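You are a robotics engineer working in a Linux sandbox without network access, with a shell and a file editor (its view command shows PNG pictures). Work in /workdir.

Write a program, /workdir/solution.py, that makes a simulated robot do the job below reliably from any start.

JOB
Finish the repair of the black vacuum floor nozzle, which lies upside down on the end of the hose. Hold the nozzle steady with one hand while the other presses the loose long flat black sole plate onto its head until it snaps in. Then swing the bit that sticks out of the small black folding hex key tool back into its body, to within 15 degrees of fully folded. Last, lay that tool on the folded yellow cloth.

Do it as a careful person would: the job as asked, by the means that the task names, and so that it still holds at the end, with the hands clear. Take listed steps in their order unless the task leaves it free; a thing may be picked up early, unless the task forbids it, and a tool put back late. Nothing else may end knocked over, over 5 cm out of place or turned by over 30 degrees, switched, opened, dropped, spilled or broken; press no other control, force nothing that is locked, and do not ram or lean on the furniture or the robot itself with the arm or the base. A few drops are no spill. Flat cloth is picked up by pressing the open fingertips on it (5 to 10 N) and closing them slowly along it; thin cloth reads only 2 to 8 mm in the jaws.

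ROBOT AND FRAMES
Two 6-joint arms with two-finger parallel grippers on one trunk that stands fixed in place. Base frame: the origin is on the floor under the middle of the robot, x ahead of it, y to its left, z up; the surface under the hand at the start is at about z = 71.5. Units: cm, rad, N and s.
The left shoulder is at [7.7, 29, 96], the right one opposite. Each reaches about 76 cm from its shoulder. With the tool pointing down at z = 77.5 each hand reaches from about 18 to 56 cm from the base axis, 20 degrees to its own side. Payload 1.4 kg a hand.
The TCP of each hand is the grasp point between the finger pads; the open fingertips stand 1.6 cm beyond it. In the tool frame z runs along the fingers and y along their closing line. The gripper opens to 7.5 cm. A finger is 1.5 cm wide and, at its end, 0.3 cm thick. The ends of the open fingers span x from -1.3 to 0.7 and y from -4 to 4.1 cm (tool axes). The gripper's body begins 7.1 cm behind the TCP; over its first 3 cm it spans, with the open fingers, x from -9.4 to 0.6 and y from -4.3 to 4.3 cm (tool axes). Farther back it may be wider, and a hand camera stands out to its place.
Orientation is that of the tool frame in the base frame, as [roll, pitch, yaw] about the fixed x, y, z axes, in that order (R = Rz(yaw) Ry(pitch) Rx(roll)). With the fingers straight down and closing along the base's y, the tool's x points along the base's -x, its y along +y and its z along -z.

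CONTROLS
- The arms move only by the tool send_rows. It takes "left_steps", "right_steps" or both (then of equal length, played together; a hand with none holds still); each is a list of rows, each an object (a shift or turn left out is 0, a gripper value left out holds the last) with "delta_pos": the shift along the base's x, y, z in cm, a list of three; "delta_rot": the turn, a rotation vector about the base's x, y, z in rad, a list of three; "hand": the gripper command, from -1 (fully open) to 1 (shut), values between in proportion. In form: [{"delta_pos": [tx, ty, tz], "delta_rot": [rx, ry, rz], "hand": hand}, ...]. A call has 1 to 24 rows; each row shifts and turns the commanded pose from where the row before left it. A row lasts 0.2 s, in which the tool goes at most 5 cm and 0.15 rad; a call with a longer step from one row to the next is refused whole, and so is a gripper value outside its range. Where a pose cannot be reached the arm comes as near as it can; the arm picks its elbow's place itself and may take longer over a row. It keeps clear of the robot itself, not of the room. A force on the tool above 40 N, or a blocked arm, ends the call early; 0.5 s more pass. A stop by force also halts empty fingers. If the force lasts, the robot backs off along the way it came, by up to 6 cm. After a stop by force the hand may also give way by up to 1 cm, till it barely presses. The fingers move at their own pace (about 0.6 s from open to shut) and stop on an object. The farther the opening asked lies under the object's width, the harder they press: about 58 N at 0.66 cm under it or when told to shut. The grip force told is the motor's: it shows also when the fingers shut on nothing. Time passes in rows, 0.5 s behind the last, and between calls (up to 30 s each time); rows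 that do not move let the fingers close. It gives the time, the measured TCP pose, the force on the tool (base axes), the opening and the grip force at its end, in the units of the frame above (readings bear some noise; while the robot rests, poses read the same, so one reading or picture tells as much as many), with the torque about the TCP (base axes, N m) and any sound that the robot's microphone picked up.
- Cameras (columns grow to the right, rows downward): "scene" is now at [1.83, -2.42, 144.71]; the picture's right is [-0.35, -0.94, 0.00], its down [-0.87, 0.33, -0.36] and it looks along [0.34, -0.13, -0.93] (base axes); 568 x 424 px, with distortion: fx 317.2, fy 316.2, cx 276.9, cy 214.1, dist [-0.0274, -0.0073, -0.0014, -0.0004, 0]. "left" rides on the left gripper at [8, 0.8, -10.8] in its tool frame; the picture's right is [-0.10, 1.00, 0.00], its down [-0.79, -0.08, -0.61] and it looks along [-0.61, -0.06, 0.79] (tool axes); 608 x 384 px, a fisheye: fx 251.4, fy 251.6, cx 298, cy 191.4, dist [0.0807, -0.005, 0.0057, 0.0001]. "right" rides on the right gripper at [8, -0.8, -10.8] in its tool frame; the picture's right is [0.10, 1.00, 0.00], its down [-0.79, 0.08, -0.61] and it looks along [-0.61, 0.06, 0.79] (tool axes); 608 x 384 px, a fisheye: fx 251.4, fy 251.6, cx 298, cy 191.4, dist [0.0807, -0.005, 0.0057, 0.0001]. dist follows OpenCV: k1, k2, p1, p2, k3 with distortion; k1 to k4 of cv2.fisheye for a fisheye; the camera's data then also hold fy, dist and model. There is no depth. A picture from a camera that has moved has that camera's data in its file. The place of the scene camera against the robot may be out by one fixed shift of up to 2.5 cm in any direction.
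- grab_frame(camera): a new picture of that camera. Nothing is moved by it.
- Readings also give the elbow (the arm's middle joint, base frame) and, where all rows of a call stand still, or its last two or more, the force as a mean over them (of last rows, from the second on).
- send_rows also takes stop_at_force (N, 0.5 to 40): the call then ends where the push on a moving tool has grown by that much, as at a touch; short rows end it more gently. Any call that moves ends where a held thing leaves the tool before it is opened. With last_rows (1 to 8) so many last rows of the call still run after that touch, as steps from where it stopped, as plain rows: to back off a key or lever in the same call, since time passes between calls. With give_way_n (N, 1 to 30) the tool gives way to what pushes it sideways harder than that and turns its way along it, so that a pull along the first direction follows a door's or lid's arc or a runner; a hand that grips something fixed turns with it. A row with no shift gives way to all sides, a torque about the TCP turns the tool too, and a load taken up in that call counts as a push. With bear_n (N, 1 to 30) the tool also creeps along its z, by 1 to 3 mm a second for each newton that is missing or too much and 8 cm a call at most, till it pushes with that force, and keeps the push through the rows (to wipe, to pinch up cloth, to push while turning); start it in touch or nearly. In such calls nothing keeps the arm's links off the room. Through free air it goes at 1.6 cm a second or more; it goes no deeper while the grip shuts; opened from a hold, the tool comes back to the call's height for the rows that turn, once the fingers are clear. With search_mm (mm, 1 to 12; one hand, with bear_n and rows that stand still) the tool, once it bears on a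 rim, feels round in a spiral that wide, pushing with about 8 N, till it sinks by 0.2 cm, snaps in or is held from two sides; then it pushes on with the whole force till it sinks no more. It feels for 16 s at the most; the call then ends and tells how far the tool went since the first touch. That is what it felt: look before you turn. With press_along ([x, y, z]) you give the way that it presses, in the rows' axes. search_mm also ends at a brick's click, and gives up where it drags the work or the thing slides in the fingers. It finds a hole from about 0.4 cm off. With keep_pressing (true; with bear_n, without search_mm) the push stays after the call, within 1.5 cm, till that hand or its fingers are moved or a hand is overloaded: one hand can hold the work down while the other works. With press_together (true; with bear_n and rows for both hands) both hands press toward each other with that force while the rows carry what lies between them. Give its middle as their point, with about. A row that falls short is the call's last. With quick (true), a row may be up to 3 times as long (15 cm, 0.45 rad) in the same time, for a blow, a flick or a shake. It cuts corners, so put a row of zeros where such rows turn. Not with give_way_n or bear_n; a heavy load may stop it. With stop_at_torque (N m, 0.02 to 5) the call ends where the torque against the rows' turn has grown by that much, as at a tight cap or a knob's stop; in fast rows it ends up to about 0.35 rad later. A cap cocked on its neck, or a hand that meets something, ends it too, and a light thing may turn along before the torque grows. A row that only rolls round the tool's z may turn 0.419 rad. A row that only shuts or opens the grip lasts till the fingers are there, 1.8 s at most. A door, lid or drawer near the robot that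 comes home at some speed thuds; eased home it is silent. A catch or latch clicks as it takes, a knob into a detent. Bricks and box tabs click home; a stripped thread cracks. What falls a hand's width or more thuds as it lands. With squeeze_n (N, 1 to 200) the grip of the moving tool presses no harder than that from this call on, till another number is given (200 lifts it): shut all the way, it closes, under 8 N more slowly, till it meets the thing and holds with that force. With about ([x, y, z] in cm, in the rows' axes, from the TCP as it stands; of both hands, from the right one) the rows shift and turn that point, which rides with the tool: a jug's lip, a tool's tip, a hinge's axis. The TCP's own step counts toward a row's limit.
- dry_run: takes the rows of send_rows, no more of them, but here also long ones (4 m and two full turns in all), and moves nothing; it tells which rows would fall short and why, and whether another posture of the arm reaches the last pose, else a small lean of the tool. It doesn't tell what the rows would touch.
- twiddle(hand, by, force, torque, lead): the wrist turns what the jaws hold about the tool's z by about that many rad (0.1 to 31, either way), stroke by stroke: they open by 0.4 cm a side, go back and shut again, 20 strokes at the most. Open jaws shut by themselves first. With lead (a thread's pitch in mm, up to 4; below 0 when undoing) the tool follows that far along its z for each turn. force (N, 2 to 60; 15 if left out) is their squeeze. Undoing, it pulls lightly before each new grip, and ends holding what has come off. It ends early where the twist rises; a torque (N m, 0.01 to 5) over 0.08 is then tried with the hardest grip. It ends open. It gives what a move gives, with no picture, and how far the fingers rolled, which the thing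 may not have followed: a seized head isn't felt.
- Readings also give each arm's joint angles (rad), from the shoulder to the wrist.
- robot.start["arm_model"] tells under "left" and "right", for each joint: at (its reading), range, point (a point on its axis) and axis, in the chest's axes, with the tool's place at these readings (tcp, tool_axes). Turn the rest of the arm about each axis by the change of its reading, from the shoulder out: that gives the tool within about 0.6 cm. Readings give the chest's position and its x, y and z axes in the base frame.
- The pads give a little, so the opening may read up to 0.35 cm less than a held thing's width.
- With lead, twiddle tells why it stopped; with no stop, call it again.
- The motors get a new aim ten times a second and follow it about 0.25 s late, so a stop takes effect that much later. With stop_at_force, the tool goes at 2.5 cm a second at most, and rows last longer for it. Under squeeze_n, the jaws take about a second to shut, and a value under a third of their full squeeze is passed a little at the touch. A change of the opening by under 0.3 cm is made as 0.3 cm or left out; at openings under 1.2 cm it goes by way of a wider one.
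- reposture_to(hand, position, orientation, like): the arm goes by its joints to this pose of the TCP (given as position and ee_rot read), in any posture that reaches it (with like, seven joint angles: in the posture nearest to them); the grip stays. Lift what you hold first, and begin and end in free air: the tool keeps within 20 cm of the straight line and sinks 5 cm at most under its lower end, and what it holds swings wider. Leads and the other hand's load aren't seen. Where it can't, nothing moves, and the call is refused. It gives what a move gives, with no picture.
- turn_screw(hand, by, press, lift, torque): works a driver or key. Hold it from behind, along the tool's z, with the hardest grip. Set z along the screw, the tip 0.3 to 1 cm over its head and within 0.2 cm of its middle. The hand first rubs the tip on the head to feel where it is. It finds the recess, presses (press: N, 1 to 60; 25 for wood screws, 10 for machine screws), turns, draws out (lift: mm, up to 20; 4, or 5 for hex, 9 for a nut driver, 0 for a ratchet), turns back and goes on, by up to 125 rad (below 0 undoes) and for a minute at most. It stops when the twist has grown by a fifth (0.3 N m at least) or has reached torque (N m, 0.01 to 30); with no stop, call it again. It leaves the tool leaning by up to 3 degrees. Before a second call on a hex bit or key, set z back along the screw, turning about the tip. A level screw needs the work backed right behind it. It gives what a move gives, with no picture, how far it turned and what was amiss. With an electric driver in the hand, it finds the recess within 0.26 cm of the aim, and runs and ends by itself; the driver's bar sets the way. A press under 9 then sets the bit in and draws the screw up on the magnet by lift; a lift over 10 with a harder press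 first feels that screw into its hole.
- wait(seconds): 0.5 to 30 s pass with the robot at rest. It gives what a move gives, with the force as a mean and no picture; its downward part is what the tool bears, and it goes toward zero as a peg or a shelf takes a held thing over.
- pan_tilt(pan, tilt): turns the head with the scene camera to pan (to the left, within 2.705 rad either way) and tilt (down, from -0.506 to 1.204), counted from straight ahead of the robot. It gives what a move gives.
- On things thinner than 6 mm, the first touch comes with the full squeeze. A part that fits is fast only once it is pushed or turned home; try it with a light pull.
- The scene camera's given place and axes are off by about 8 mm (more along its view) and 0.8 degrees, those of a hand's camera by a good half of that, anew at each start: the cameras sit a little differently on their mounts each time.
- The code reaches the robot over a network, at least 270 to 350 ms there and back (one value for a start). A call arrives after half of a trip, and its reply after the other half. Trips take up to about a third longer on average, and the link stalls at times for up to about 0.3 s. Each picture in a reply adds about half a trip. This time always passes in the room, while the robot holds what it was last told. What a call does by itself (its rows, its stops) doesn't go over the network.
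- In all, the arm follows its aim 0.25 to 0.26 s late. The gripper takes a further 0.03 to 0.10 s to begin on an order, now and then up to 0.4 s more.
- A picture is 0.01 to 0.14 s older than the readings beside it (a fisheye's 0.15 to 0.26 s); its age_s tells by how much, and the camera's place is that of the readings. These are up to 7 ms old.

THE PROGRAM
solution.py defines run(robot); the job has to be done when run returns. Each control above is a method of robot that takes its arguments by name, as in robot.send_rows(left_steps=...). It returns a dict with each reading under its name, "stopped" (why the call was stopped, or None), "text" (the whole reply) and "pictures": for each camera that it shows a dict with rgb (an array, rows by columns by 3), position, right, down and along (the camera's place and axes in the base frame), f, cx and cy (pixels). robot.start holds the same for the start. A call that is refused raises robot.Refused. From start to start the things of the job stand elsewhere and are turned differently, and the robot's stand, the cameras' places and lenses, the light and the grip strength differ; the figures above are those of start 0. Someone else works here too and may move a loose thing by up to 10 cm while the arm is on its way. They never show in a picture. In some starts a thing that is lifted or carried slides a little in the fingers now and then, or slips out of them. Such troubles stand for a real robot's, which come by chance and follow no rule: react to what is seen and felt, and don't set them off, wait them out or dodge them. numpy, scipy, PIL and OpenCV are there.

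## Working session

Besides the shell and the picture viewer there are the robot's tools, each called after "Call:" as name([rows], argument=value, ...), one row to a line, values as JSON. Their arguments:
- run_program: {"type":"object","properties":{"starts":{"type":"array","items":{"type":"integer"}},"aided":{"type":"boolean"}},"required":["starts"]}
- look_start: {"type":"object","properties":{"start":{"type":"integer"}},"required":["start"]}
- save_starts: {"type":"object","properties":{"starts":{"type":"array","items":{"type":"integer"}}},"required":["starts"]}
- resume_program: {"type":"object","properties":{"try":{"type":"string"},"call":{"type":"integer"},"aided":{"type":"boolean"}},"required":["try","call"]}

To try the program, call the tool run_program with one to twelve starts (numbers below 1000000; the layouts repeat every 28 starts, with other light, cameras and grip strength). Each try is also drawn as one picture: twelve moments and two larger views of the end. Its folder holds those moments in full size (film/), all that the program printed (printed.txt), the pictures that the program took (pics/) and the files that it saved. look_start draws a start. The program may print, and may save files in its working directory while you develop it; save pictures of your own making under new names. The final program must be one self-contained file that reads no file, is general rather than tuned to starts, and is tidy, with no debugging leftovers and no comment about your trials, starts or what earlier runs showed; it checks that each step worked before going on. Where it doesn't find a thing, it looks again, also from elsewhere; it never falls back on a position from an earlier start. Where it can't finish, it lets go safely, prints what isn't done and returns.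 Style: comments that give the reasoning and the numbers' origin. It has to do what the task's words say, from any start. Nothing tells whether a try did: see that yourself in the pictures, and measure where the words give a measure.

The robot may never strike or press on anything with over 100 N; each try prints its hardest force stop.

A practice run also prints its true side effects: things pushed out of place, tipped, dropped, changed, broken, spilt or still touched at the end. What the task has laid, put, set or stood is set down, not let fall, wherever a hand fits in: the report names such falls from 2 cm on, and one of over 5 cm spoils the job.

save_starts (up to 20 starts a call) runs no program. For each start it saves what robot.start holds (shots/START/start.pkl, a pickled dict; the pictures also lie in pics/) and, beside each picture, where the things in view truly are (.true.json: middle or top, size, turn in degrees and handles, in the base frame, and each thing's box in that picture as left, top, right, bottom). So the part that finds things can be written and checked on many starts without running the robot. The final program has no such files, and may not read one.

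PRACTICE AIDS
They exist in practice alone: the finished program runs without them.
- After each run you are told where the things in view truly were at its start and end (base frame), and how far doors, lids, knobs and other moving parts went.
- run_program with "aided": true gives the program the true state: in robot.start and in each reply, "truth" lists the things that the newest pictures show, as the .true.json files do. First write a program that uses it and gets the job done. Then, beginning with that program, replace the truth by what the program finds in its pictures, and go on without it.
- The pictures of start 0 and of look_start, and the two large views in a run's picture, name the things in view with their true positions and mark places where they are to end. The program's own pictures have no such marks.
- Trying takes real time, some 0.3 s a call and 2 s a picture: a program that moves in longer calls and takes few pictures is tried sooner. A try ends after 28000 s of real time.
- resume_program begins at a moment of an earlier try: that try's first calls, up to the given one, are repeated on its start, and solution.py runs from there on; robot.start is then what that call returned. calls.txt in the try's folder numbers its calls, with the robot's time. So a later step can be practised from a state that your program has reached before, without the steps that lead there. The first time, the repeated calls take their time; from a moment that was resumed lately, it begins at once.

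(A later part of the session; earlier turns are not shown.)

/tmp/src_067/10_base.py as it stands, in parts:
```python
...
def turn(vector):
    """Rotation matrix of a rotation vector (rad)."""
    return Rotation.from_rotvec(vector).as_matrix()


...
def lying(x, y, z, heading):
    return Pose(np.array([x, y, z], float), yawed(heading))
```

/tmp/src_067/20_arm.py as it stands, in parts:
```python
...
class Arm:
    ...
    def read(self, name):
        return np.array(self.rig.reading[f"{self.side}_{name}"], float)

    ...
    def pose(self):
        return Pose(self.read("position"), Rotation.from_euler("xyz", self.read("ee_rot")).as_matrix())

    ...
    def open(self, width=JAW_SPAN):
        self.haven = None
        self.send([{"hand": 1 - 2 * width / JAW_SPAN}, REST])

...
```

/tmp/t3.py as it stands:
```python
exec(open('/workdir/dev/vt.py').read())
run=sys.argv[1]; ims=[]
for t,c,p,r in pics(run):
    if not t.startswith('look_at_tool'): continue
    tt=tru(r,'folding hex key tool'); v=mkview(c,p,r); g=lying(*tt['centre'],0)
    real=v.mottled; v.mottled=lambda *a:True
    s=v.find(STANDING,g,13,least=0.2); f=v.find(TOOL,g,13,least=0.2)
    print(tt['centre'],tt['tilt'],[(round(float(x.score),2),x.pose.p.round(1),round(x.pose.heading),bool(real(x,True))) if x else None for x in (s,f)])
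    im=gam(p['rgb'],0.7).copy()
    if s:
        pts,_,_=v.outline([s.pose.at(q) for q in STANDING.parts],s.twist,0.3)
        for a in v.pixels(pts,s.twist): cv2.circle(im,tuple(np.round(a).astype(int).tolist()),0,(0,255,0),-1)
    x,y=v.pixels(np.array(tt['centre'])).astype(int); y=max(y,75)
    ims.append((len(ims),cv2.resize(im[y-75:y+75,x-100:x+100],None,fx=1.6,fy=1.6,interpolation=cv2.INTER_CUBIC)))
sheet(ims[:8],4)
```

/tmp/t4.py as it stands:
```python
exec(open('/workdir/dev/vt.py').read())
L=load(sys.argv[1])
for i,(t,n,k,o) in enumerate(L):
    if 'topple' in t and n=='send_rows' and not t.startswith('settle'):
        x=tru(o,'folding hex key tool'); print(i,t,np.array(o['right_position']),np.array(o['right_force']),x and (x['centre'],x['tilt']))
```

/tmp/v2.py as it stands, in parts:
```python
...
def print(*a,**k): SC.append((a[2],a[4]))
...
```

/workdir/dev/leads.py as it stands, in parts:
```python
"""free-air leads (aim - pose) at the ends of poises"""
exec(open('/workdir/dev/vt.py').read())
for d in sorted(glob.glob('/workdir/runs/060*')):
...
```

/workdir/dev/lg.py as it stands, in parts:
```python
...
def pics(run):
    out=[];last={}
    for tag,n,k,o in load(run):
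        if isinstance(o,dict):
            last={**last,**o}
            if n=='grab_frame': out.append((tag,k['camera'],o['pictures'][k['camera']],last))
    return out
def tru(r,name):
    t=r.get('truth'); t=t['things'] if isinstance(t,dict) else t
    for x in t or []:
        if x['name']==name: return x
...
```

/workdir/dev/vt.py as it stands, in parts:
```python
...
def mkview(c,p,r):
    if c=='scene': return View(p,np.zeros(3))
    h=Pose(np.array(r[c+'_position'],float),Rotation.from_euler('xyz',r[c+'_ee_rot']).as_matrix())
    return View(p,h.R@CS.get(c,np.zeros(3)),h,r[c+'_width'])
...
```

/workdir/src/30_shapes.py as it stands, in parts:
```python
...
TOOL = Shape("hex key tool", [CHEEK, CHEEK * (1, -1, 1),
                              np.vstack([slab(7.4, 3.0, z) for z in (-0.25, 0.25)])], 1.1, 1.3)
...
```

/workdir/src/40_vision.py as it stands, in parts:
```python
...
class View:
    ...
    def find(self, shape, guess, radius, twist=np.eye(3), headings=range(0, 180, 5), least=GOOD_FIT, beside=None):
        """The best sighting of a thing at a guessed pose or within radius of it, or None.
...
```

View /workdir/runs/071_start71007/film.png

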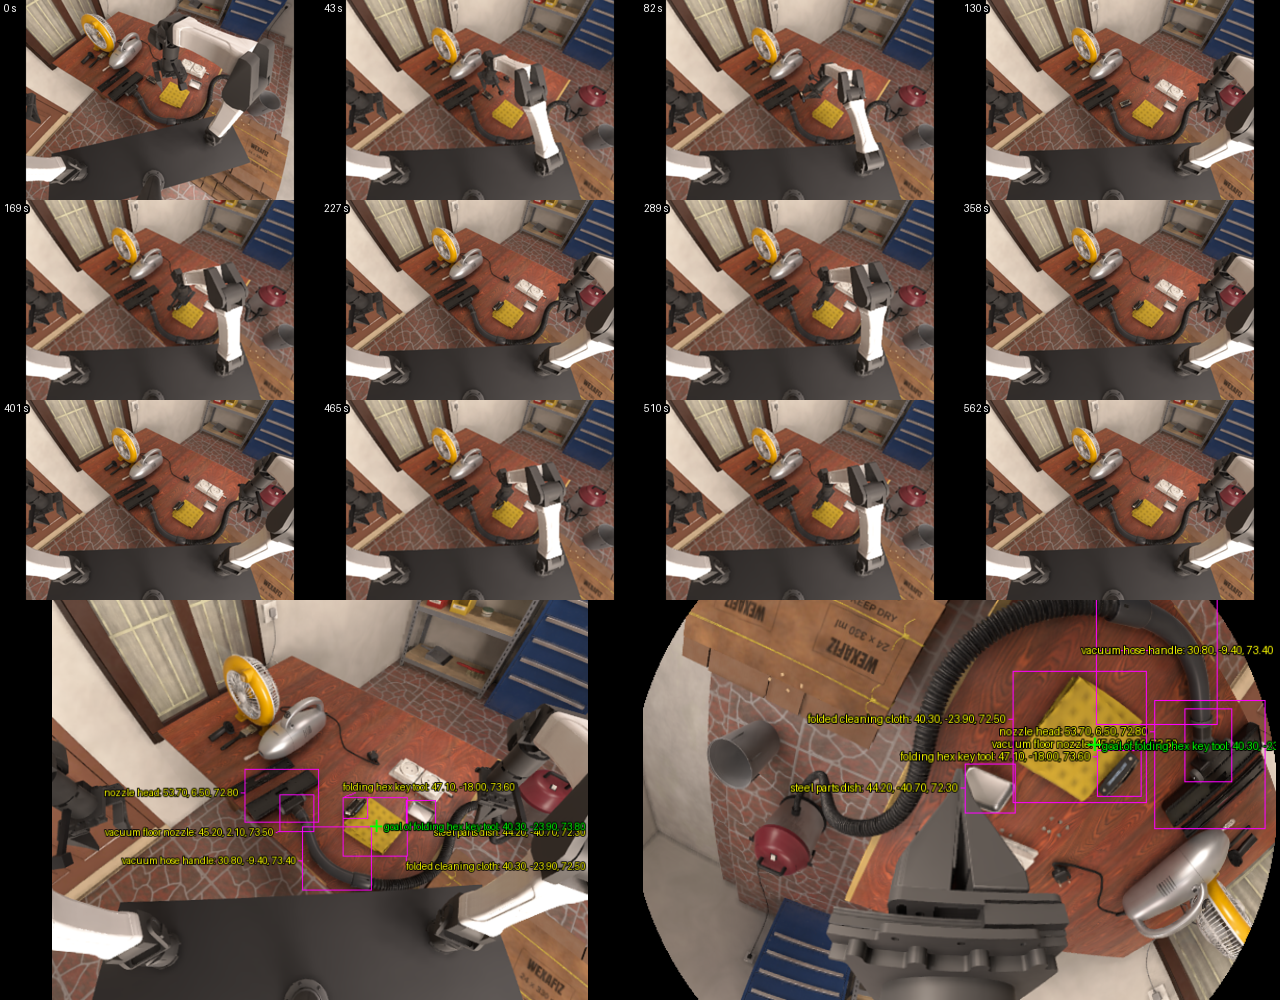

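```bash
cd /workdir; python3 /tmp/t4.py 071_start71007 | head -30; python3 /tmp/t3.py 071_start71007; cat dev/vt.py; sed -n 100,150p runs/071_start71007/calls.txt
```

```text
125 shut<topple [ 45.3  -17.74  82.82] [ 1.  -0.9  1.5] ([45.5, -18.2, 73.6], 35)
126 travel<topple [ 44.63 -18.33  79.02] [-5.7 -1.4  1.1] ([45.5, -18.2, 73.6], 35)
134 topple<look_at_tool [ 46.64 -16.18  76.33] [-4.2 -1.4  0. ] ([45.3, -18.4, 73.6], 35)
135 rise<topple [ 46.21 -16.41  77.71] [ 0.2  0.2 -1.4] ([45.3, -18.4, 73.6], 35)
136 rise<topple [ 46.33 -16.4   78.6 ] [ 0.2  0.1 -1.8] ([45.3, -18.4, 73.6], 35)
150 shut<topple [ 44.93 -17.96  82.74] [-0.4 -0.8  0.8] ([45.3, -18.4, 73.6], 35)
151 travel<topple [ 44.63 -18.79  78.98] [-5.9 -1.5  0.1] ([45.3, -18.4, 73.6], 35)
159 topple<look_at_tool [ 46.3  -16.48  76.31] [-4.3 -1.8  0.2] ([45.1, -18.5, 73.6], 35)
160 rise<topple [ 45.87 -16.69  77.69] [ 0.6 -0.1 -1.9] ([45.1, -18.5, 73.6], 35)
161 rise<topple [ 45.92 -16.68  78.51] [ 0.6  0.4 -1.6] ([45.1, -18.5, 73.6], 35)
175 shut<topple [ 44.69 -18.09  82.68] [-2.1 -2.4  0.6] ([45.1, -18.5, 73.6], 35)
176 travel<topple [ 44.43 -18.88  78.93] [-5.1 -0.6  1.4] ([45.1, -18.5, 73.6], 35)
184 topple<look_at_tool [ 46.08 -16.64  76.4 ] [-5.9 -2.8  0.4] ([44.9, -18.6, 73.6], 35)
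185 rise<topple [ 45.59 -16.82  77.67] [ 0.3 -0.7 -3.2] ([44.9, -18.6, 73.6], 35)
186 rise<topple [ 45.72 -16.78  78.73] [-0.1 -0.9 -2. ] ([44.9, -18.6, 73.6], 35)
200 shut<topple [ 44.54 -18.3   82.81] [-0.9 -0.2  2.3] ([44.9, -18.6, 73.6], 35)
201 travel<topple [ 43.88 -18.85  78.93] [-2.8 -0.9  1.9] ([44.9, -18.6, 73.6], 35)
225 shut<topple [ 45.32 -17.97  82.77] [0.4 0.  1.6] ([45.6, -18.4, 73.6], 35)
226 travel<topple [ 44.9  -18.8   78.91] [-6.2  0.2  1.2] ([45.6, -18.4, 73.6], 35)
234 topple<look_at_tool [ 46.68 -16.49  76.26] [ 0.6 -1.2 -0.2] ([45.4, -18.6, 73.6], 35)
235 rise<topple [ 46.28 -16.68  77.59] [-0.1  0.3 -2.3] ([45.4, -18.6, 73.6], 35)
236 rise<topple [ 46.26 -16.72  78.53] [-0.7  0.8 -1.8] ([45.4, -18.6, 73.6], 35)
250 shut<topple [ 45.11 -18.2   82.83] [-1.4 -0.9  0.5] ([45.4, -18.6, 73.6], 35)
251 travel<topple [ 44.77 -19.1   78.91] [-7.7 -0.8  2.1] ([45.4, -18.6, 73.6], 35)
275 shut<topple [ 45.62 -17.96  82.81] [-0.7 -2.   0.8] ([45.8, -18.4, 73.6], 35)
276 travel<topple [ 45.23 -18.83  78.97] [ 1.4 -0.4 -0.2] ([45.8, -18.4, 73.6], 35)
284 topple<look_at_tool [ 46.92 -16.41  76.26] [-3.8 -1.9  1.1] ([45.7, -18.5, 73.6], 35)
285 rise<topple [ 46.5  -16.57  77.59] [ 0.5  0.5 -1.9] ([45.7, -18.5, 73.6], 35)
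286 rise<topple [ 46.53 -16.56  78.48] [ 0.2  1.1 -2.2] ([45.7, -18.5, 73.6], 35)
300 shut<topple [ 45.51 -18.16  82.88] [-1.  -0.5  0.4] ([45.7, -18.5, 73.6], 35)
[55.0, -11.9, 72.6] 1 [(0.42, array([62.4, -1.5, 73.7]), -139, False), (0.85, array([ 55.9, -10.5,  72.7]), -140, True)]
[47.9, -10.0, 72.6] 1 [(0.56, array([47.8, -8.6, 73.7]), 113, True), (0.83, array([48.7, -8.7, 72.8]), 112, True)]
[47.9, -10.0, 72.6] 1 [(0.56, array([47.7, -8.4, 73.8]), 109, True), (0.71, array([48.7, -8.5, 72.7]), 112, True)]
[45.5, -18.2, 73.6] 35 [(0.74, array([ 46.8, -16.2,  71.2]), 135, True), (0.38, array([ 46.4, -17.2,  72.8]), 139, True)]
[45.3, -18.4, 73.6] 35 [(0.7, array([ 46.5, -16.4,  71.3]), 132, True), (0.35, array([ 45.9, -17.3,  72.8]), 138, True)]
[45.1, -18.5, 73.6] 35 [(0.72, array([ 46.3, -16.6,  71.3]), 133, True), (0.35, array([ 45.7, -17.4,  72.8]), 138, True)]
[44.9, -18.6, 73.6] 35 [(0.66, array([ 46.4, -16.7,  71.3]), 140, True), (0.36, array([ 45.7, -17.6,  72.7]), 138, True)]
[45.6, -18.4, 73.6] 35 [(0.73, array([ 46.9, -16.4,  71.3]), 132, True), (0.37, array([ 46.2, -17.3,  72.8]), 137, True)]
[45.4, -18.6, 73.6] 35 [(0.73, array([ 46.7, -16.7,  71.4]), 133, True), (0.36, array([ 46. , -17.5,  72.8]), 137, True)]
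[45.8, -18.4, 73.6] 35 [(0.72, array([ 47.1, -16.4,  71.4]), 136, True), (0.37, array([ 46.5, -17.2,  72.7]), 137, True)]
[45.7, -18.5, 73.6] 35 [(0.7, array([ 47. , -16.6,  71.3]), 135, True), (0.36, array([ 46.4, -17.5,  72.8]), 138, True)]
[46.3, -18.3, 73.6] 35 [(0.75, array([ 47.5, -16.3,  71.3]), 135, True), (0.37, array([ 46.9, -17.3,  72.8]), 140, True)]
import sys; sys.path.insert(0,'/workdir/dev'); sys.path.insert(0,'/workdir')
from lg import *
import glob
exec(''.join(open(f).read() for f in sorted(glob.glob('/workdir/src/*.py'))))
CS={}; _load=load
def load(run):
    import re,os
    CS.clear(); f=f'/workdir/runs/{run}/out.txt'
    for m in re.finditer(r'camera (\w+) (\S+) \[(.*?)\]',open(f).read() if os.path.exists(f) else ''): CS[m[1]]=np.array(m[3].split(),float)
    return _load(run)
def mkview(c,p,r):
    if c=='scene': return View(p,np.zeros(3))
    h=Pose(np.array(r[c+'_position'],float),Rotation.from_euler('xyz',r[c+'_ee_rot']).as_matrix())
    return View(p,h.R@CS.get(c,np.zeros(3)),h,r[c+'_width'])
def truths(run):
    T={}
    for t,c,p,r in pics(run):
        th=r['truth']; th=th['things'] if isinstance(th,dict) else th
        for x in th: T.setdefault(x['name'],x)
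    h=T['nozzle head']; H=lying(*h['centre'][:2],74.1,heading_of(h['axis'])); t=T['folding hex key tool']
    return H,H@lying(-1.8,12.4,-2.6,0),lying(*t['centre'],t['yaw']+90)
def canvas(v,g=0.7,sc=1):
    im=gam(v.lens['rgb'],g); im[v.free==0]=(im[v.free==0]*0.6+(0,0,70)).astype('uint8')
    return cv2.resize(im,None,fx=sc,fy=sc,interpolation=cv2.INTER_CUBIC)
def draw(im,v,sc=1):
    px,tg,hits,seen=v.last[:4]
    for a,h,s in zip(px,hits,seen):
        if s: cv2.circle(im,tuple(np.round((a+0.5)*sc-0.5).astype(int).tolist()),1 if sc>1 else 0,(0,255,0) if h else (255,0,255),-1)
    return im
def deg(R): return np.degrees(Rotation.from_matrix(R).as_rotvec())
100 160.8 s grab_frame
101 163.0 s send_rows
102 164.3 s send_rows
103 164.7 s grab_frame
104 167.5 s send_rows
105 167.8 s grab_frame
106 169.5 s send_rows
107 171.2 s send_rows
108 172.4 s send_rows
109 172.8 s grab_frame
110 174.4 s send_rows
111 175.7 s send_rows
112 176.7 s reposture_to
113 180.1 s send_rows
114 181.5 s pan_tilt
115 181.9 s grab_frame
116 184.1 s pan_tilt
117 184.5 s grab_frame
118 187.7 s pan_tilt
119 188.1 s grab_frame
120 189.7 s send_rows
121 190.1 s dry_run
122 194.9 s send_rows
123 195.2 s grab_frame
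124 197.4 s dry_run
125 199.9 s send_rows
126 202.9 s send_rows
127 204.4 s send_rows
128 205.7 s send_rows
129 206.9 s send_rows
130 208.2 s send_rows
131 209.4 s send_rows
132 210.8 s send_rows
133 212.0 s send_rows
134 214.9 s send_rows
135 216.6 s send_rows
136 217.9 s send_rows
137 219.8 s send_rows
138 221.1 s send_rows
139 222.2 s reposture_to
140 225.4 s send_rows
141 226.8 s pan_tilt
142 227.1 s grab_frame
143 230.4 s pan_tilt
144 230.8 s grab_frame
145 232.6 s send_rows
146 233.1 s dry_run
147 237.7 s send_rows
148 238.1 s grab_frame
149 240.5 s dry_run
150 242.9 s send_rows
```

```bash
cd /workdir; cat src/60_plate.py; cat dev/ed.py; cat dev/lg.py
```

```text
# ---------------------------------------------------------------- step 1: the sole plate

NECK = np.array([-0.9, -13.7, 0.0])  # a straight piece of the neck, far enough back to leave the other hand room
TIP = 1.6  # the fingertips end this far below the TCP, at any tilt from 0 to 35 degrees
BRISTLES, PLATE_TOP = 0.35, 0.9  # heights over the face of the head
BAND_MIDDLE = -0.45  # across the plate: midway between the step and the groove that flank a raised band on its top
ROOMY = 9.0  # a plate this far from the head's middle line leaves room for an open finger between them


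def hold_nozzle(rig, rough, beside):
    """Grip the neck with the right hand; gives the nozzle's pose."""
    hand = rig.right
    hand.open()
    hand.travel(stance(hand, rough, (0, -10, 13), 90, (15, 25, 35)))
    nozzle = sight(hand, hand.look(), NOZZLE, rough.pose, 12, headings=near(rough.pose.heading, 30),
                   least=0.38, beside=beside)  # the rear wall lies in shadow, which costs some of the fit
    note('neck', nozzle, 'nozzle')  #D
    if np.linalg.norm(nozzle.pose.p - rough.pose.p) < 5:  # no more than the cameras can disagree by
        rig.scene_shift += nozzle.pose.p - rough.pose.p
    grip = pointing(73, 33)  # along that piece, and leaning back from the head
    hand.travel(nozzle.hand(NECK + 5.5 * UP, grip), rest=0)
    hand.settle(nozzle.hand(NECK, grip), within=0.25)
    if abs(hand.shut(30) - 3.8) > 0.5:  # the neck is 3.9 thick, and the pads give up to 0.35
        raise Trouble(f"the jaws read {hand.width:.1f} cm on the nozzle's neck")
    return nozzle.pose


def plate_grip(hand, alongs, across, height, *places):
    """How to take the plate at these places: the first way in reach, which is as central and upright as can be."""
    for along in alongs:
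        for tilt in (12, 20, 28, 34, 38):
            grip = Pose(np.array([along, across, TIP + height]), pointing(0, tilt))
            if hand.reaches(*(place.hand(grip.p + offset, grip.R) for place in places
                              for offset in ((-3, 0, 3), (0, 0, 0), (0, 0, 5)))):
                return grip
    raise Trouble("the sole plate is out of reach")


def make_room(hand, nozzle, across):
    """Slide the held nozzle back from a plate that lies this far from its middle line; gives its new pose."""
    before = hand.pose
    hand.settle(before.shifted(min(across - ROOMY, 0) * nozzle.R[:, 1]), within=0.4)
    hand.haven = hand.aim
    print('   slid', hand.pose.p - before.p, hand.read('force'))  #D
    return nozzle.shifted(hand.pose.p - before.p)


def fetch_plate(hand, view, head, guess):
    """Grip the plate by its long edges; gives the head and the plate as last seen, and the grip.

    One edge is only 0.4 high, so the fingertips must be on the table.
    """
    plate = facing(sight(hand, view.without(NOZZLE, head), PLATE, guess, 13), head.pose.heading)
    plate, head = track(hand, view, [(PLATE, plate), (HEAD, head)])
    note('over', plate, 'sole plate'); note('over', head, 'nozzle')  #D
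    grip = plate_grip(hand, (-6, -8, -10, -11.5), 0, 0, head, plate)  # from -6 on, its near end is in view
    print('grip', grip.p, np.degrees(turn_between(pointing(0), grip.R)))  #D
    # The plate will hide the head, so the head is measured now, from the posture that will place it.
    hand.travel(head.hand(grip.p + (-2.5, 0, 3), grip.R))
    head, plate = track(hand, hand.look(), [(HEAD, head), (PLATE, plate)])
    note('bare', head, 'nozzle'); note('bare', plate, 'sole plate')  #D
    hand.follow([plate.hand(grip.p + (-2.5, 0, height), grip.R) for height in (6, 3)], rest=2)
    plate, = track(hand, hand.look(), [(PLATE, plate)])
    note('pre', plate, 'sole plate')  #D
    if abs(grip_plate(hand, plate, grip) - 5.4) > 0.2:  # it is 5.5 wide, and the pads give a little
        raise Trouble(f"the jaws read {hand.width:.1f} cm on the sole plate")
    return head, plate, grip


def grip_plate(hand, plate, grip):
    """Go down till the fingertips bear on what is under them, and shut the jaws; gives their opening."""
    touching = hand.poise(plate.hand(*grip), 0.8, within=0.15)
    hand.go(hand.pressing(5, touching), step=1)  # pictures tell the height only to that 0.8 cm
    print('touch', plate.pose.local(hand.pose.p), grip.p, hand.read('force'))  #D
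    return hand.shut(50)


def hand_in(hand, sighting):
    """The hand's pose in a thing's frame."""
    return sighting.pose.inverse() @ Pose(hand.pose.p, sighting.twist @ hand.pose.R)


def let_in(hand, head, held, start):
    """Let the held plate into the channel between the head's bristles, from this place in the head's frame."""
    print('held', held.p, np.degrees(turn_between(pointing(0), held.R)))  #D
    seat = head.hand(held.p + start, held.R)
    over = seat.shifted(1.8 * UP)  # on the way the hand sags by up to 1 cm, and the plate's ribs would catch
    hand.settle(Pose(np.r_[hand.pose.p[:2], over.p[2]], over.R), within=0.5)  # level first, as its far end may droop
    hand.settle(over, within=0.5)
    hand.poise(seat, 0.9)
    hand.settle(seat, within=0.08)
    hand.open(hand.width + 0.85)  # a wider opening would brush a wheel
    hand.rise(3)


def place_plate(hand, head, plate, grip):
    """Carry the plate over to the head."""
    # First out from under whatever overhangs its far end, then up beside the head.
    sideways = -np.clip(head.pose.local(plate.pose.p)[1] - 9.5, 0, 3) * head.pose.R[:, 1]
    hand.settle(plate.hand(grip.p + 0.9 * UP, grip.R), within=0.4)
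    hand.go(hand.aim.shifted(sideways), step=1.5, rest=0)
    hand.haven = hand.haven.shifted(sideways)
    hand.rise(3.0)
    guess = Pose(hand.pose.p, hand.twist @ hand.pose.R) @ grip.inverse()
    plate, = track(hand, hand.look(), [(PLATE, plate._replace(pose=guess))])
    note('held', plate, 'sole plate')  #D
    held = hand_in(hand, plate)
    try:
        # The fingertips stay just over the bristles. Off the front row the plate slides in; on the rear one it rides.
        let_in(hand, head, held, (0.03, 0.3, 0.6))
    except Slip:  # across the head's edge it would spoil any new view of the head, so that is put right at once
        along, across, _ = (hand_in(hand, head) @ held.inverse()).p
        print('   slipped at', along, across)  #D
        hand.rise(3)
        if across > 3.3:  # beyond the front bristles it tips off, and its middle comes to lie at 5.5 or more
            make_room(hand.rig.right, head.pose, max(across, 5.5))
            raise
        push_in(hand, head, along, across)


def push_in(hand, head, along, across):
    """Push a plate that overhangs the head back by its front edge, with the shut fingertips just over the bristles."""
    stroke = -(across + 1) * head.pose.R[:, 1]
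    poses = (head.hand((along - 1, across + 4.2, BRISTLES + 0.2 + TIP), pointing(0, tilt))
             for tilt in (10, 18, 26, 32, 38))
    pose = first_in_reach(hand, poses, lambda pose: (pose.shifted(2 * UP), pose))
    hand.shut(60)
    hand.travel(pose.shifted(2 * UP), rest=0)
    hand.settle(pose)
    with suppress(Trouble):  # it ends against the plate in its channel
        hand.settle(pose.shifted(stroke), within=0.3)
    hand.rise(3)
    hand.look(); rel('pushed')  #D


def reseat_plate(hand, head, offset):
    """Take the plate by the raised band along its top, and let it in anew. Dragging would not do: its ribs catch."""
    print('   reseat')  #D
    plate = head._replace(pose=head.pose @ offset)
    grip = plate_grip(hand, (-4, -6, -7.5), BAND_MIDDLE, 0.5, plate)  # beyond 8 there is no groove for the front finger
    print('   band', grip.p, np.degrees(turn_between(pointing(0), grip.R)))  #D
    across = 0.35 if offset.p[1] < -0.2 else 0.12  # taken off the rear bristles it hangs askew, and falls back by 0.25
    hand.open(3.2)
    hand.travel(plate.hand(grip.p + 2.5 * UP, grip.R), rest=0)
    with suppress(Slip):  # it has then dropped back onto the head
        # The band is 1.9 wide, and 3.1 with the rear edge; 3.5 would take in the head's own ridge.
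        if 1.6 < grip_plate(hand, plate, grip) < 3.2 and not hand.rig.snapped:
            print('   width', hand.width); rel('gripped')  #D
            held = hand_in(hand, plate)
            hand.rise(1.5)
            let_in(hand, head, held, (0.07, across, 0.35))
            return
    print('   missed', hand.width)  #D
    hand.go(hand.pose)
    hand.open(hand.width + 0.6)
    hand.rise(3)


def plate_offset(hand, head):
    """Look down on the head; gives it anew, and the plate's pose on it.

    The other hand keeps the head still, so the fit is tied to the last sighting: an overhanging plate would bias it.
    """
    hand.open(6.3)  # wide enough to see between the fingers
    hand.travel(stance(hand, head, (-8, 0, 5), 0, (0, 8, 16, 24, 32)))
    view = hand.look()
    head, = view.fit([(COVERED_HEAD, head.pose)], head.twist, doubt=(1, 1, 1, 0.3, 3))
    note('top', head, 'nozzle'); rel('top')  #D
    offset = view.plate_marks(head)
    if not offset or head.score < 0.35:  # an overhang takes up to half of the outline
        raise Trouble("the sole plate does not show on the head")
    print('   offset', offset.p[:2], round(offset.heading, 1))  #D
    return head, offset


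def press_plate(hand, head):
    """Press on the plate's very middle, as it only tips if pressed beside it; up to the 30 N that such a fit may need.

    Upright fingers spare the soft wrist. The deep aim that gives the force must keep clear of the other arm too.
    """
    poses = (head.hand((-0.5, 0, PLATE_TOP + TIP), pointing(heading, tilt, lean))
             for tilt in (10, 18, 26, 32, 38) for heading, lean in ((0, 0), (15, 0), (20, -10)))
    pose = first_in_reach(hand, poses, lambda pose: (pose.shifted(3 * UP), pose, hand.pressing(30, pose)))
    print('   touch at', np.degrees(turn_between(head.twist.T @ head.pose.R @ pointing(0), pose.R)))  #D
    hand.shut(60)
    hand.travel(pose.shifted(2.5 * UP), rest=0)
    touching = hand.poise(pose, 0.6)
    firm = hand.pressing(20, touching)  # a deeper aim would count as a blocked arm, so bear_n gives the rest
    way = hand.pressing(30, touching).p - firm.p
    way /= np.linalg.norm(way)
    with suppress(Trouble):  # a stop only lets the push off
        hand.go(firm, step=1.2, rest=2)
        print('   press', head.pose.local(hand.pose.p), hand.read('force'), hand.rig.sounds)  #D
        if not hand.rig.snapped:
            hand.follow([], rest=15, bear_n=min(30, -32 * way[2]), press_along=way.tolist())
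            print('   bear', way, head.pose.local(hand.pose.p), hand.read('force'), hand.rig.sounds)  #D
    hand.go(touching, step=2)
    for _ in range(4):  # bear_n has moved the aim by an untold way; a push beyond the friction's 4 N shows it
        if hand.read("force")[2] > 4:
            hand.go(hand.aim.shifted(-1.5 * way))
    hand.aim = hand.pose
    hand.rise(3)
    hand.retake_aim()


def fit_plate(rig):
    """Hold the nozzle, put the plate on its head, and line it up and press till it is heard to snap."""
    if rig.snapped:
        return
    hand = rig.left
    rough = survey(rig.right, NOZZLE)
    beside = None  # the plate's pose in the nozzle's frame; if it is not to be seen, it may lie on the head already
    with suppress(Trouble):
        beside = rough.pose.inverse() @ survey(hand, PLATE).pose
    nozzle = hold_nozzle(rig, rough, beside)
    spot = Sighting(nozzle @ (beside or lying(0, 10, -NOZZLE.height, 0)), np.eye(3), 0)
    if beside and abs(beside.p[0]) < 15 and 5 < beside.p[1] < ROOMY:
        nozzle = make_room(rig.right, nozzle, beside.p[1])
        beside = nozzle.inverse() @ spot.pose
    hand.open()
    hand.travel(stance(hand, facing(spot, nozzle.heading), (-12, -5, 14), 0, (5, 15, 25, 35, 45)))
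    view = hand.look()
    head = sight(hand, view, HEAD, nozzle, 5, headings=near(nozzle.heading), beside=beside)
    if beside:
        head, plate, grip = fetch_plate(hand, view, head, head.pose @ beside)
        place_plate(hand, head, plate, grip)
    pressed = False
    for _ in range(14):
        seen, offset = plate_offset(hand, head)
        if np.linalg.norm(offset.p) < 0.6:  # nothing overhangs, so this is the best sighting yet
            head = seen
        # Beyond these limits it rides on the bristles, or sinks in beside its catches.
        lined_up = -0.18 < offset.p[0] < 0.42 and -0.23 < offset.p[1] < 0.13 and abs(offset.heading) < 1.7
        pressed = rig.snapped or lined_up and not pressed  # if one press has not done it, a second will not
        if pressed:
            press_plate(hand, seen)
        else:
            reseat_plate(hand, seen, offset)
        if pressed and rig.snapped:
            plate_offset(hand, head)  #D
            rig.right.open()
            return
    raise Trouble("the sole plate does not snap in")

def sub(path,a,b,n=1):
    s=open(path).read(); assert s.count(a)>=1,(path,a); open(path,'w').write(s.replace(a,b,n))
def between(path,a,b,new):
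    s=open(path).read(); i=s.index(a); j=s.index(b,i) if b else len(s); open(path,'w').write(s[:i]+new+s[j:])
B,A,S,V,F,P,T,C,R=['/workdir/src/'+x+'.py' for x in '10_base 20_arm 30_shapes 40_vision 50_find 60_plate 70_tool 80_cloth 90_run'.split()]
import pickle,sys,numpy as np,cv2,glob
np.set_printoptions(precision=2, suppress=True, linewidth=200)
def load(run): return pickle.load(open(f'/workdir/runs/{run}/log.pkl','rb'))
def pics(run):
    out=[];last={}
    for tag,n,k,o in load(run):
        if isinstance(o,dict):
            last={**last,**o}
            if n=='grab_frame': out.append((tag,k['camera'],o['pictures'][k['camera']],last))
    return out
def tru(r,name):
    t=r.get('truth'); t=t['things'] if isinstance(t,dict) else t
    for x in t or []:
        if x['name']==name: return x
def gam(a,g=0.6): return (255*(np.asarray(a)/255.)**g).astype('uint8')
def sheet(ims,cols,path='/workdir/view/a.png',sc=1):
    h=max(i.shape[0] for _,i in ims);w=max(i.shape[1] for _,i in ims)
    M=np.zeros((h*((len(ims)+cols-1)//cols),w*cols,3),'uint8')
    for k,(t,i) in enumerate(ims):
        i=np.ascontiguousarray(i if i.ndim==3 else np.dstack([i]*3)).astype('uint8'); cv2.putText(i,str(t),(3,14),0,0.5,(0,255,0),1)
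        M[k//cols*h:k//cols*h+i.shape[0],k%cols*w:k%cols*w+i.shape[1]]=i
    if sc!=1: M=cv2.resize(M,None,fx=sc,fy=sc,interpolation=cv2.INTER_AREA if sc<1 else cv2.INTER_CUBIC)
    cv2.imwrite(path,M[...,::-1])
if __name__=='__main__':
    P=pics(sys.argv[1]); sel=sys.argv[3:] 
    sheet([(f'{i} {t}',gam(p['rgb'])) for i,(t,c,p,r) in enumerate(P) if not sel or t in sel or str(i) in sel],int(sys.argv[2]))
```

```bash
cd /workdir; cat > /tmp/t5.py <<'E'
exec(open('/workdir/dev/vt.py').read())
from multiprocessing import Pool
def rolled(roll):
    parts=[part@turn([np.radians(roll),0,0]).T for part in TOOL.parts]
    h=0.08-min(p[:,2].min() for p in parts)
    return TOOL._replace(parts=parts,height=h,level=1.4*h)
SH=[TOOL,rolled(90),rolled(35),rolled(-35)]
def job(run):
    out=[]
    for t,c,p,r in pics(run):
        if not t.startswith('look_at_tool'): continue
        tt=tru(r,'folding hex key tool')
        if not tt: continue
        v=mkview(c,p,r); g=lying(*tt['centre'],0)
        res=[v.find(s,g,13,least=0.3) for s in SH]
        out.append((run,tt['tilt'],tt['centre'][2],[(round(float(x.score),2),(x.pose.p-tt['centre']).round(1).tolist()) if x else None for x in res]))
    return out
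with Pool(6) as P:
    for o in P.imap(job,sys.argv[1:]):
        for x in o: print(*x)
E
nproc; time python3 /tmp/t5.py 071_start71007 071_start71019 070_start71017 069_start71017
```

```text
2
071_start71007 1 72.6 [(0.85, [0.9, 1.4, 0.1]), (0.38, [-1.9, -0.1, 4.6]), (0.62, [1.5, 1.3, -0.2]), (0.63, [1.4, 1.4, -0.2])]
071_start71007 1 72.6 [(0.83, [0.8, 1.3, 0.2]), (0.59, [0.1, 1.6, 1.0]), (0.66, [0.5, 1.4, 0.6]), (0.65, [0.6, 1.2, 0.5])]
071_start71007 1 72.6 [(0.71, [0.8, 1.5, 0.1]), (0.56, [-0.2, 1.6, 1.2]), (0.61, [3.9, 2.8, 0.8]), (0.55, [0.5, 1.2, 0.5])]
071_start71007 35 73.6 [(0.38, [0.9, 1.0, -0.8]), (0.74, [1.4, 2.0, -2.4]), (0.88, [0.3, 0.9, 0.1]), (0.9, [0.3, 0.9, 0.1])]
071_start71007 35 73.6 [(0.35, [0.6, 1.1, -0.8]), (0.73, [1.2, 2.0, -2.3]), (0.87, [0.2, 1.1, 0.1]), (0.88, [0.2, 1.1, 0.1])]
071_start71007 35 73.6 [(0.35, [0.6, 1.1, -0.8]), (0.72, [1.2, 1.9, -2.3]), (0.87, [0.1, 1.0, 0.1]), (0.89, [0.1, 1.0, 0.1])]
071_start71007 35 73.6 [(0.36, [0.8, 1.0, -0.9]), (0.73, [1.3, 1.9, -2.3]), (0.91, [0.2, 0.9, 0.1]), (0.75, [0.4, 0.7, 0.3])]
071_start71007 35 73.6 [(0.37, [0.6, 1.1, -0.8]), (0.74, [1.3, 2.0, -2.3]), (0.91, [0.1, 1.0, 0.1]), (0.91, [0.1, 1.1, 0.1])]
071_start71007 35 73.6 [(0.36, [0.6, 1.1, -0.8]), (0.73, [1.3, 1.9, -2.2]), (0.89, [0.1, 1.0, 0.1]), (0.85, [0.1, 1.1, 0.1])]
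071_start71007 35 73.6 [(0.37, [0.7, 1.2, -0.9]), (0.73, [1.3, 2.0, -2.2]), (0.87, [0.2, 1.1, 0.1]), (0.87, [0.2, 1.1, 0.1])]
071_start71007 35 73.6 [(0.36, [0.7, 1.0, -0.8]), (0.72, [1.2, 2.0, -2.3]), (0.87, [0.2, 1.0, 0.1]), (0.88, [0.2, 1.0, 0.1])]
071_start71007 35 73.6 [(0.37, [0.6, 1.0, -0.8]), (0.73, [1.2, 2.0, -2.3]), (0.89, [0.2, 1.0, 0.1]), (0.88, [0.2, 1.0, 0.1])]
071_start71019 1 72.6 [(0.73, [0.7, -0.0, -0.6]), (0.39, [-2.0, -1.1, 2.7]), (0.61, [1.4, -0.4, -1.0]), (0.62, [1.4, -0.5, -1.0])]
071_start71019 1 72.6 [(0.87, [0.2, -0.3, -0.4]), (0.62, [-0.2, -1.3, 0.8]), (0.66, [4.8, 0.6, -0.4]), (0.61, [-0.2, -0.4, 0.1])]
071_start71019 1 72.6 [(0.89, [0.2, -0.2, -0.5]), (0.63, [-0.4, -1.2, 0.6]), (0.69, [4.7, 0.6, -0.3]), (0.7, [0.1, -0.7, -0.2])]
071_start71019 35 73.6 [(0.3, [1.6, 0.3, -3.1]), (0.67, [0.7, 0.5, -3.1]), (0.88, [-0.2, -0.3, -0.4]), (0.85, [-0.2, -0.2, -0.4])]
071_start71019 35 73.6 [(0.37, [0.4, -0.6, -1.5]), (0.74, [0.8, 0.6, -3.2]), (0.87, [-0.0, -0.3, -0.3]), (0.85, [-0.1, -0.4, -0.4])]
071_start71019 1 72.6 [(0.8, [0.5, -0.4, -0.5]), (0.56, [-0.9, -0.9, 0.9]), (0.65, [0.1, -0.6, -0.2]), (0.65, [0.3, -0.7, -0.1])]
071_start71019 1 72.6 [(0.8, [0.5, -0.4, -0.5]), (0.54, [-0.8, -1.0, 1.0]), (0.65, [0.2, -1.0, 0.5]), (0.7, [0.6, -0.8, 0.1])]
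071_start71019 1 74.6 [(0.71, [-0.1, -0.5, 0.6]), (0.57, [-7.7, -5.7, -0.9]), (0.64, [-0.3, -0.8, -0.0]), (0.64, [-0.3, -0.7, -0.1])]
070_start71017 90 73.5 [(0.46, [1.1, 0.2, -2.2]), (0.66, [0.1, -0.1, -0.9]), (0.71, [2.8, 2.5, 0.2]), (0.58, [-0.3, -0.4, 0.6])]
070_start71017 1 72.6 [(0.79, [0.0, 0.3, -1.0]), (0.57, [-0.3, -1.2, 0.9]), (0.5, [-0.5, 0.1, -0.2]), (0.55, [-0.3, -0.2, -0.2])]
070_start71017 1 72.6 [(0.76, [0.1, 0.3, -1.0]), (0.59, [-0.3, -1.2, 0.9]), (0.46, [-0.4, 0.1, -0.2]), (0.53, [-0.2, -0.3, -0.2])]
070_start71017 1 74.6 [(0.68, [0.5, -0.2, -0.5]), (0.4, [1.9, 0.4, -3.9]), (0.61, [0.2, -0.2, -1.2]), (0.64, [0.2, -0.1, -1.2])]
069_start71017 90 73.5 [(0.43, [1.1, 0.3, -2.3]), (0.68, [0.2, -0.1, -0.9]), (0.7, [3.0, 2.2, 0.3]), (0.68, [2.9, 2.5, 0.1])]
069_start71017 90 73.5 [(0.57, [2.4, 0.3, -2.9]), (0.7, [0.2, -0.1, -0.9]), (0.73, [2.7, 2.2, -0.3]), (0.73, [2.7, 2.3, -0.4])]
069_start71017 90 73.5 [(0.4, [1.8, 0.5, -3.1]), (0.66, [-0.3, -0.1, -0.9]), (0.67, [2.6, 2.2, -0.5]), (0.67, [2.6, 2.2, -0.5])]
069_start71017 90 73.5 [(0.55, [0.9, 1.3, -2.0]), (0.72, [0.0, 0.3, -1.0]), (0.71, [2.5, 2.3, 0.5]), (0.66, [2.6, 1.8, -0.0])]
069_start71017 90 73.5 [(0.6, [1.0, 1.2, -2.1]), (0.74, [0.2, 0.4, -0.8]), (0.71, [2.7, 2.2, 0.2]), (0.68, [2.7, 2.2, 0.6])]
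069_start71017 90 73.5 [(0.56, [0.7, 0.9, -2.1]), (0.65, [0.1, 0.5, -0.6]), (0.5, [0.6, 0.8, -0.4]), (0.5, [0.5, 0.7, -0.3])]
069_start71017 90 73.5 [(0.46, [0.6, 1.2, -1.6]), (0.52, [0.1, 0.5, -0.6]), (0.44, [0.4, 0.9, -0.1]), (0.35, [0.4, 0.3, -1.2])]
069_start71017 90 73.5 [(0.33, [0.1, 0.2, -0.9]), (0.69, [0.0, 0.4, -0.7]), (0.48, [-0.4, -0.8, 1.2]), (0.31, [-0.3, -0.2, -0.2])]
069_start71017 90 73.5 [(0.41, [1.1, 0.9, -3.1]), (0.77, [-0.4, 0.2, -0.9]), (0.63, [0.2, 0.4, -0.5]), (0.48, [-1.1, -0.3, 1.5])]
069_start71017 90 73.5 [(0.48, [1.0, 1.0, -2.3]), (0.63, [0.0, 0.4, -0.6]), (0.56, [-0.5, 0.0, 0.4]), (0.5, [0.2, 0.5, -0.2])]
069_start71017 90 73.5 [(0.51, [0.6, 1.3, -1.5]), (0.6, [0.1, 0.5, -0.6]), (0.44, [0.3, 0.8, -0.1]), (0.39, [0.4, 0.4, -1.2])]
069_start71017 90 73.5 [(0.35, [1.7, -0.1, -1.9]), (0.67, [0.3, 0.2, -0.7]), (0.48, [-0.1, -0.7, 1.1]), (0.47, [-0.1, -0.6, 1.0])]
069_start71017 90 73.5 [(0.38, [0.6, 0.4, -1.9]), (0.66, [0.0, 0.1, -0.8]), (0.53, [0.5, -0.1, -0.4]), (0.48, [-0.3, -0.4, 0.8])]
069_start71017 90 73.5 [(0.38, [1.3, 0.1, -1.7]), (0.62, [0.1, -0.0, -0.7]), (0.54, [-0.9, -0.7, 1.5]), (0.54, [-1.2, -0.4, 1.2])]
real	1m2.234s
user	1m56.947s
sys	0m0.288s
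```

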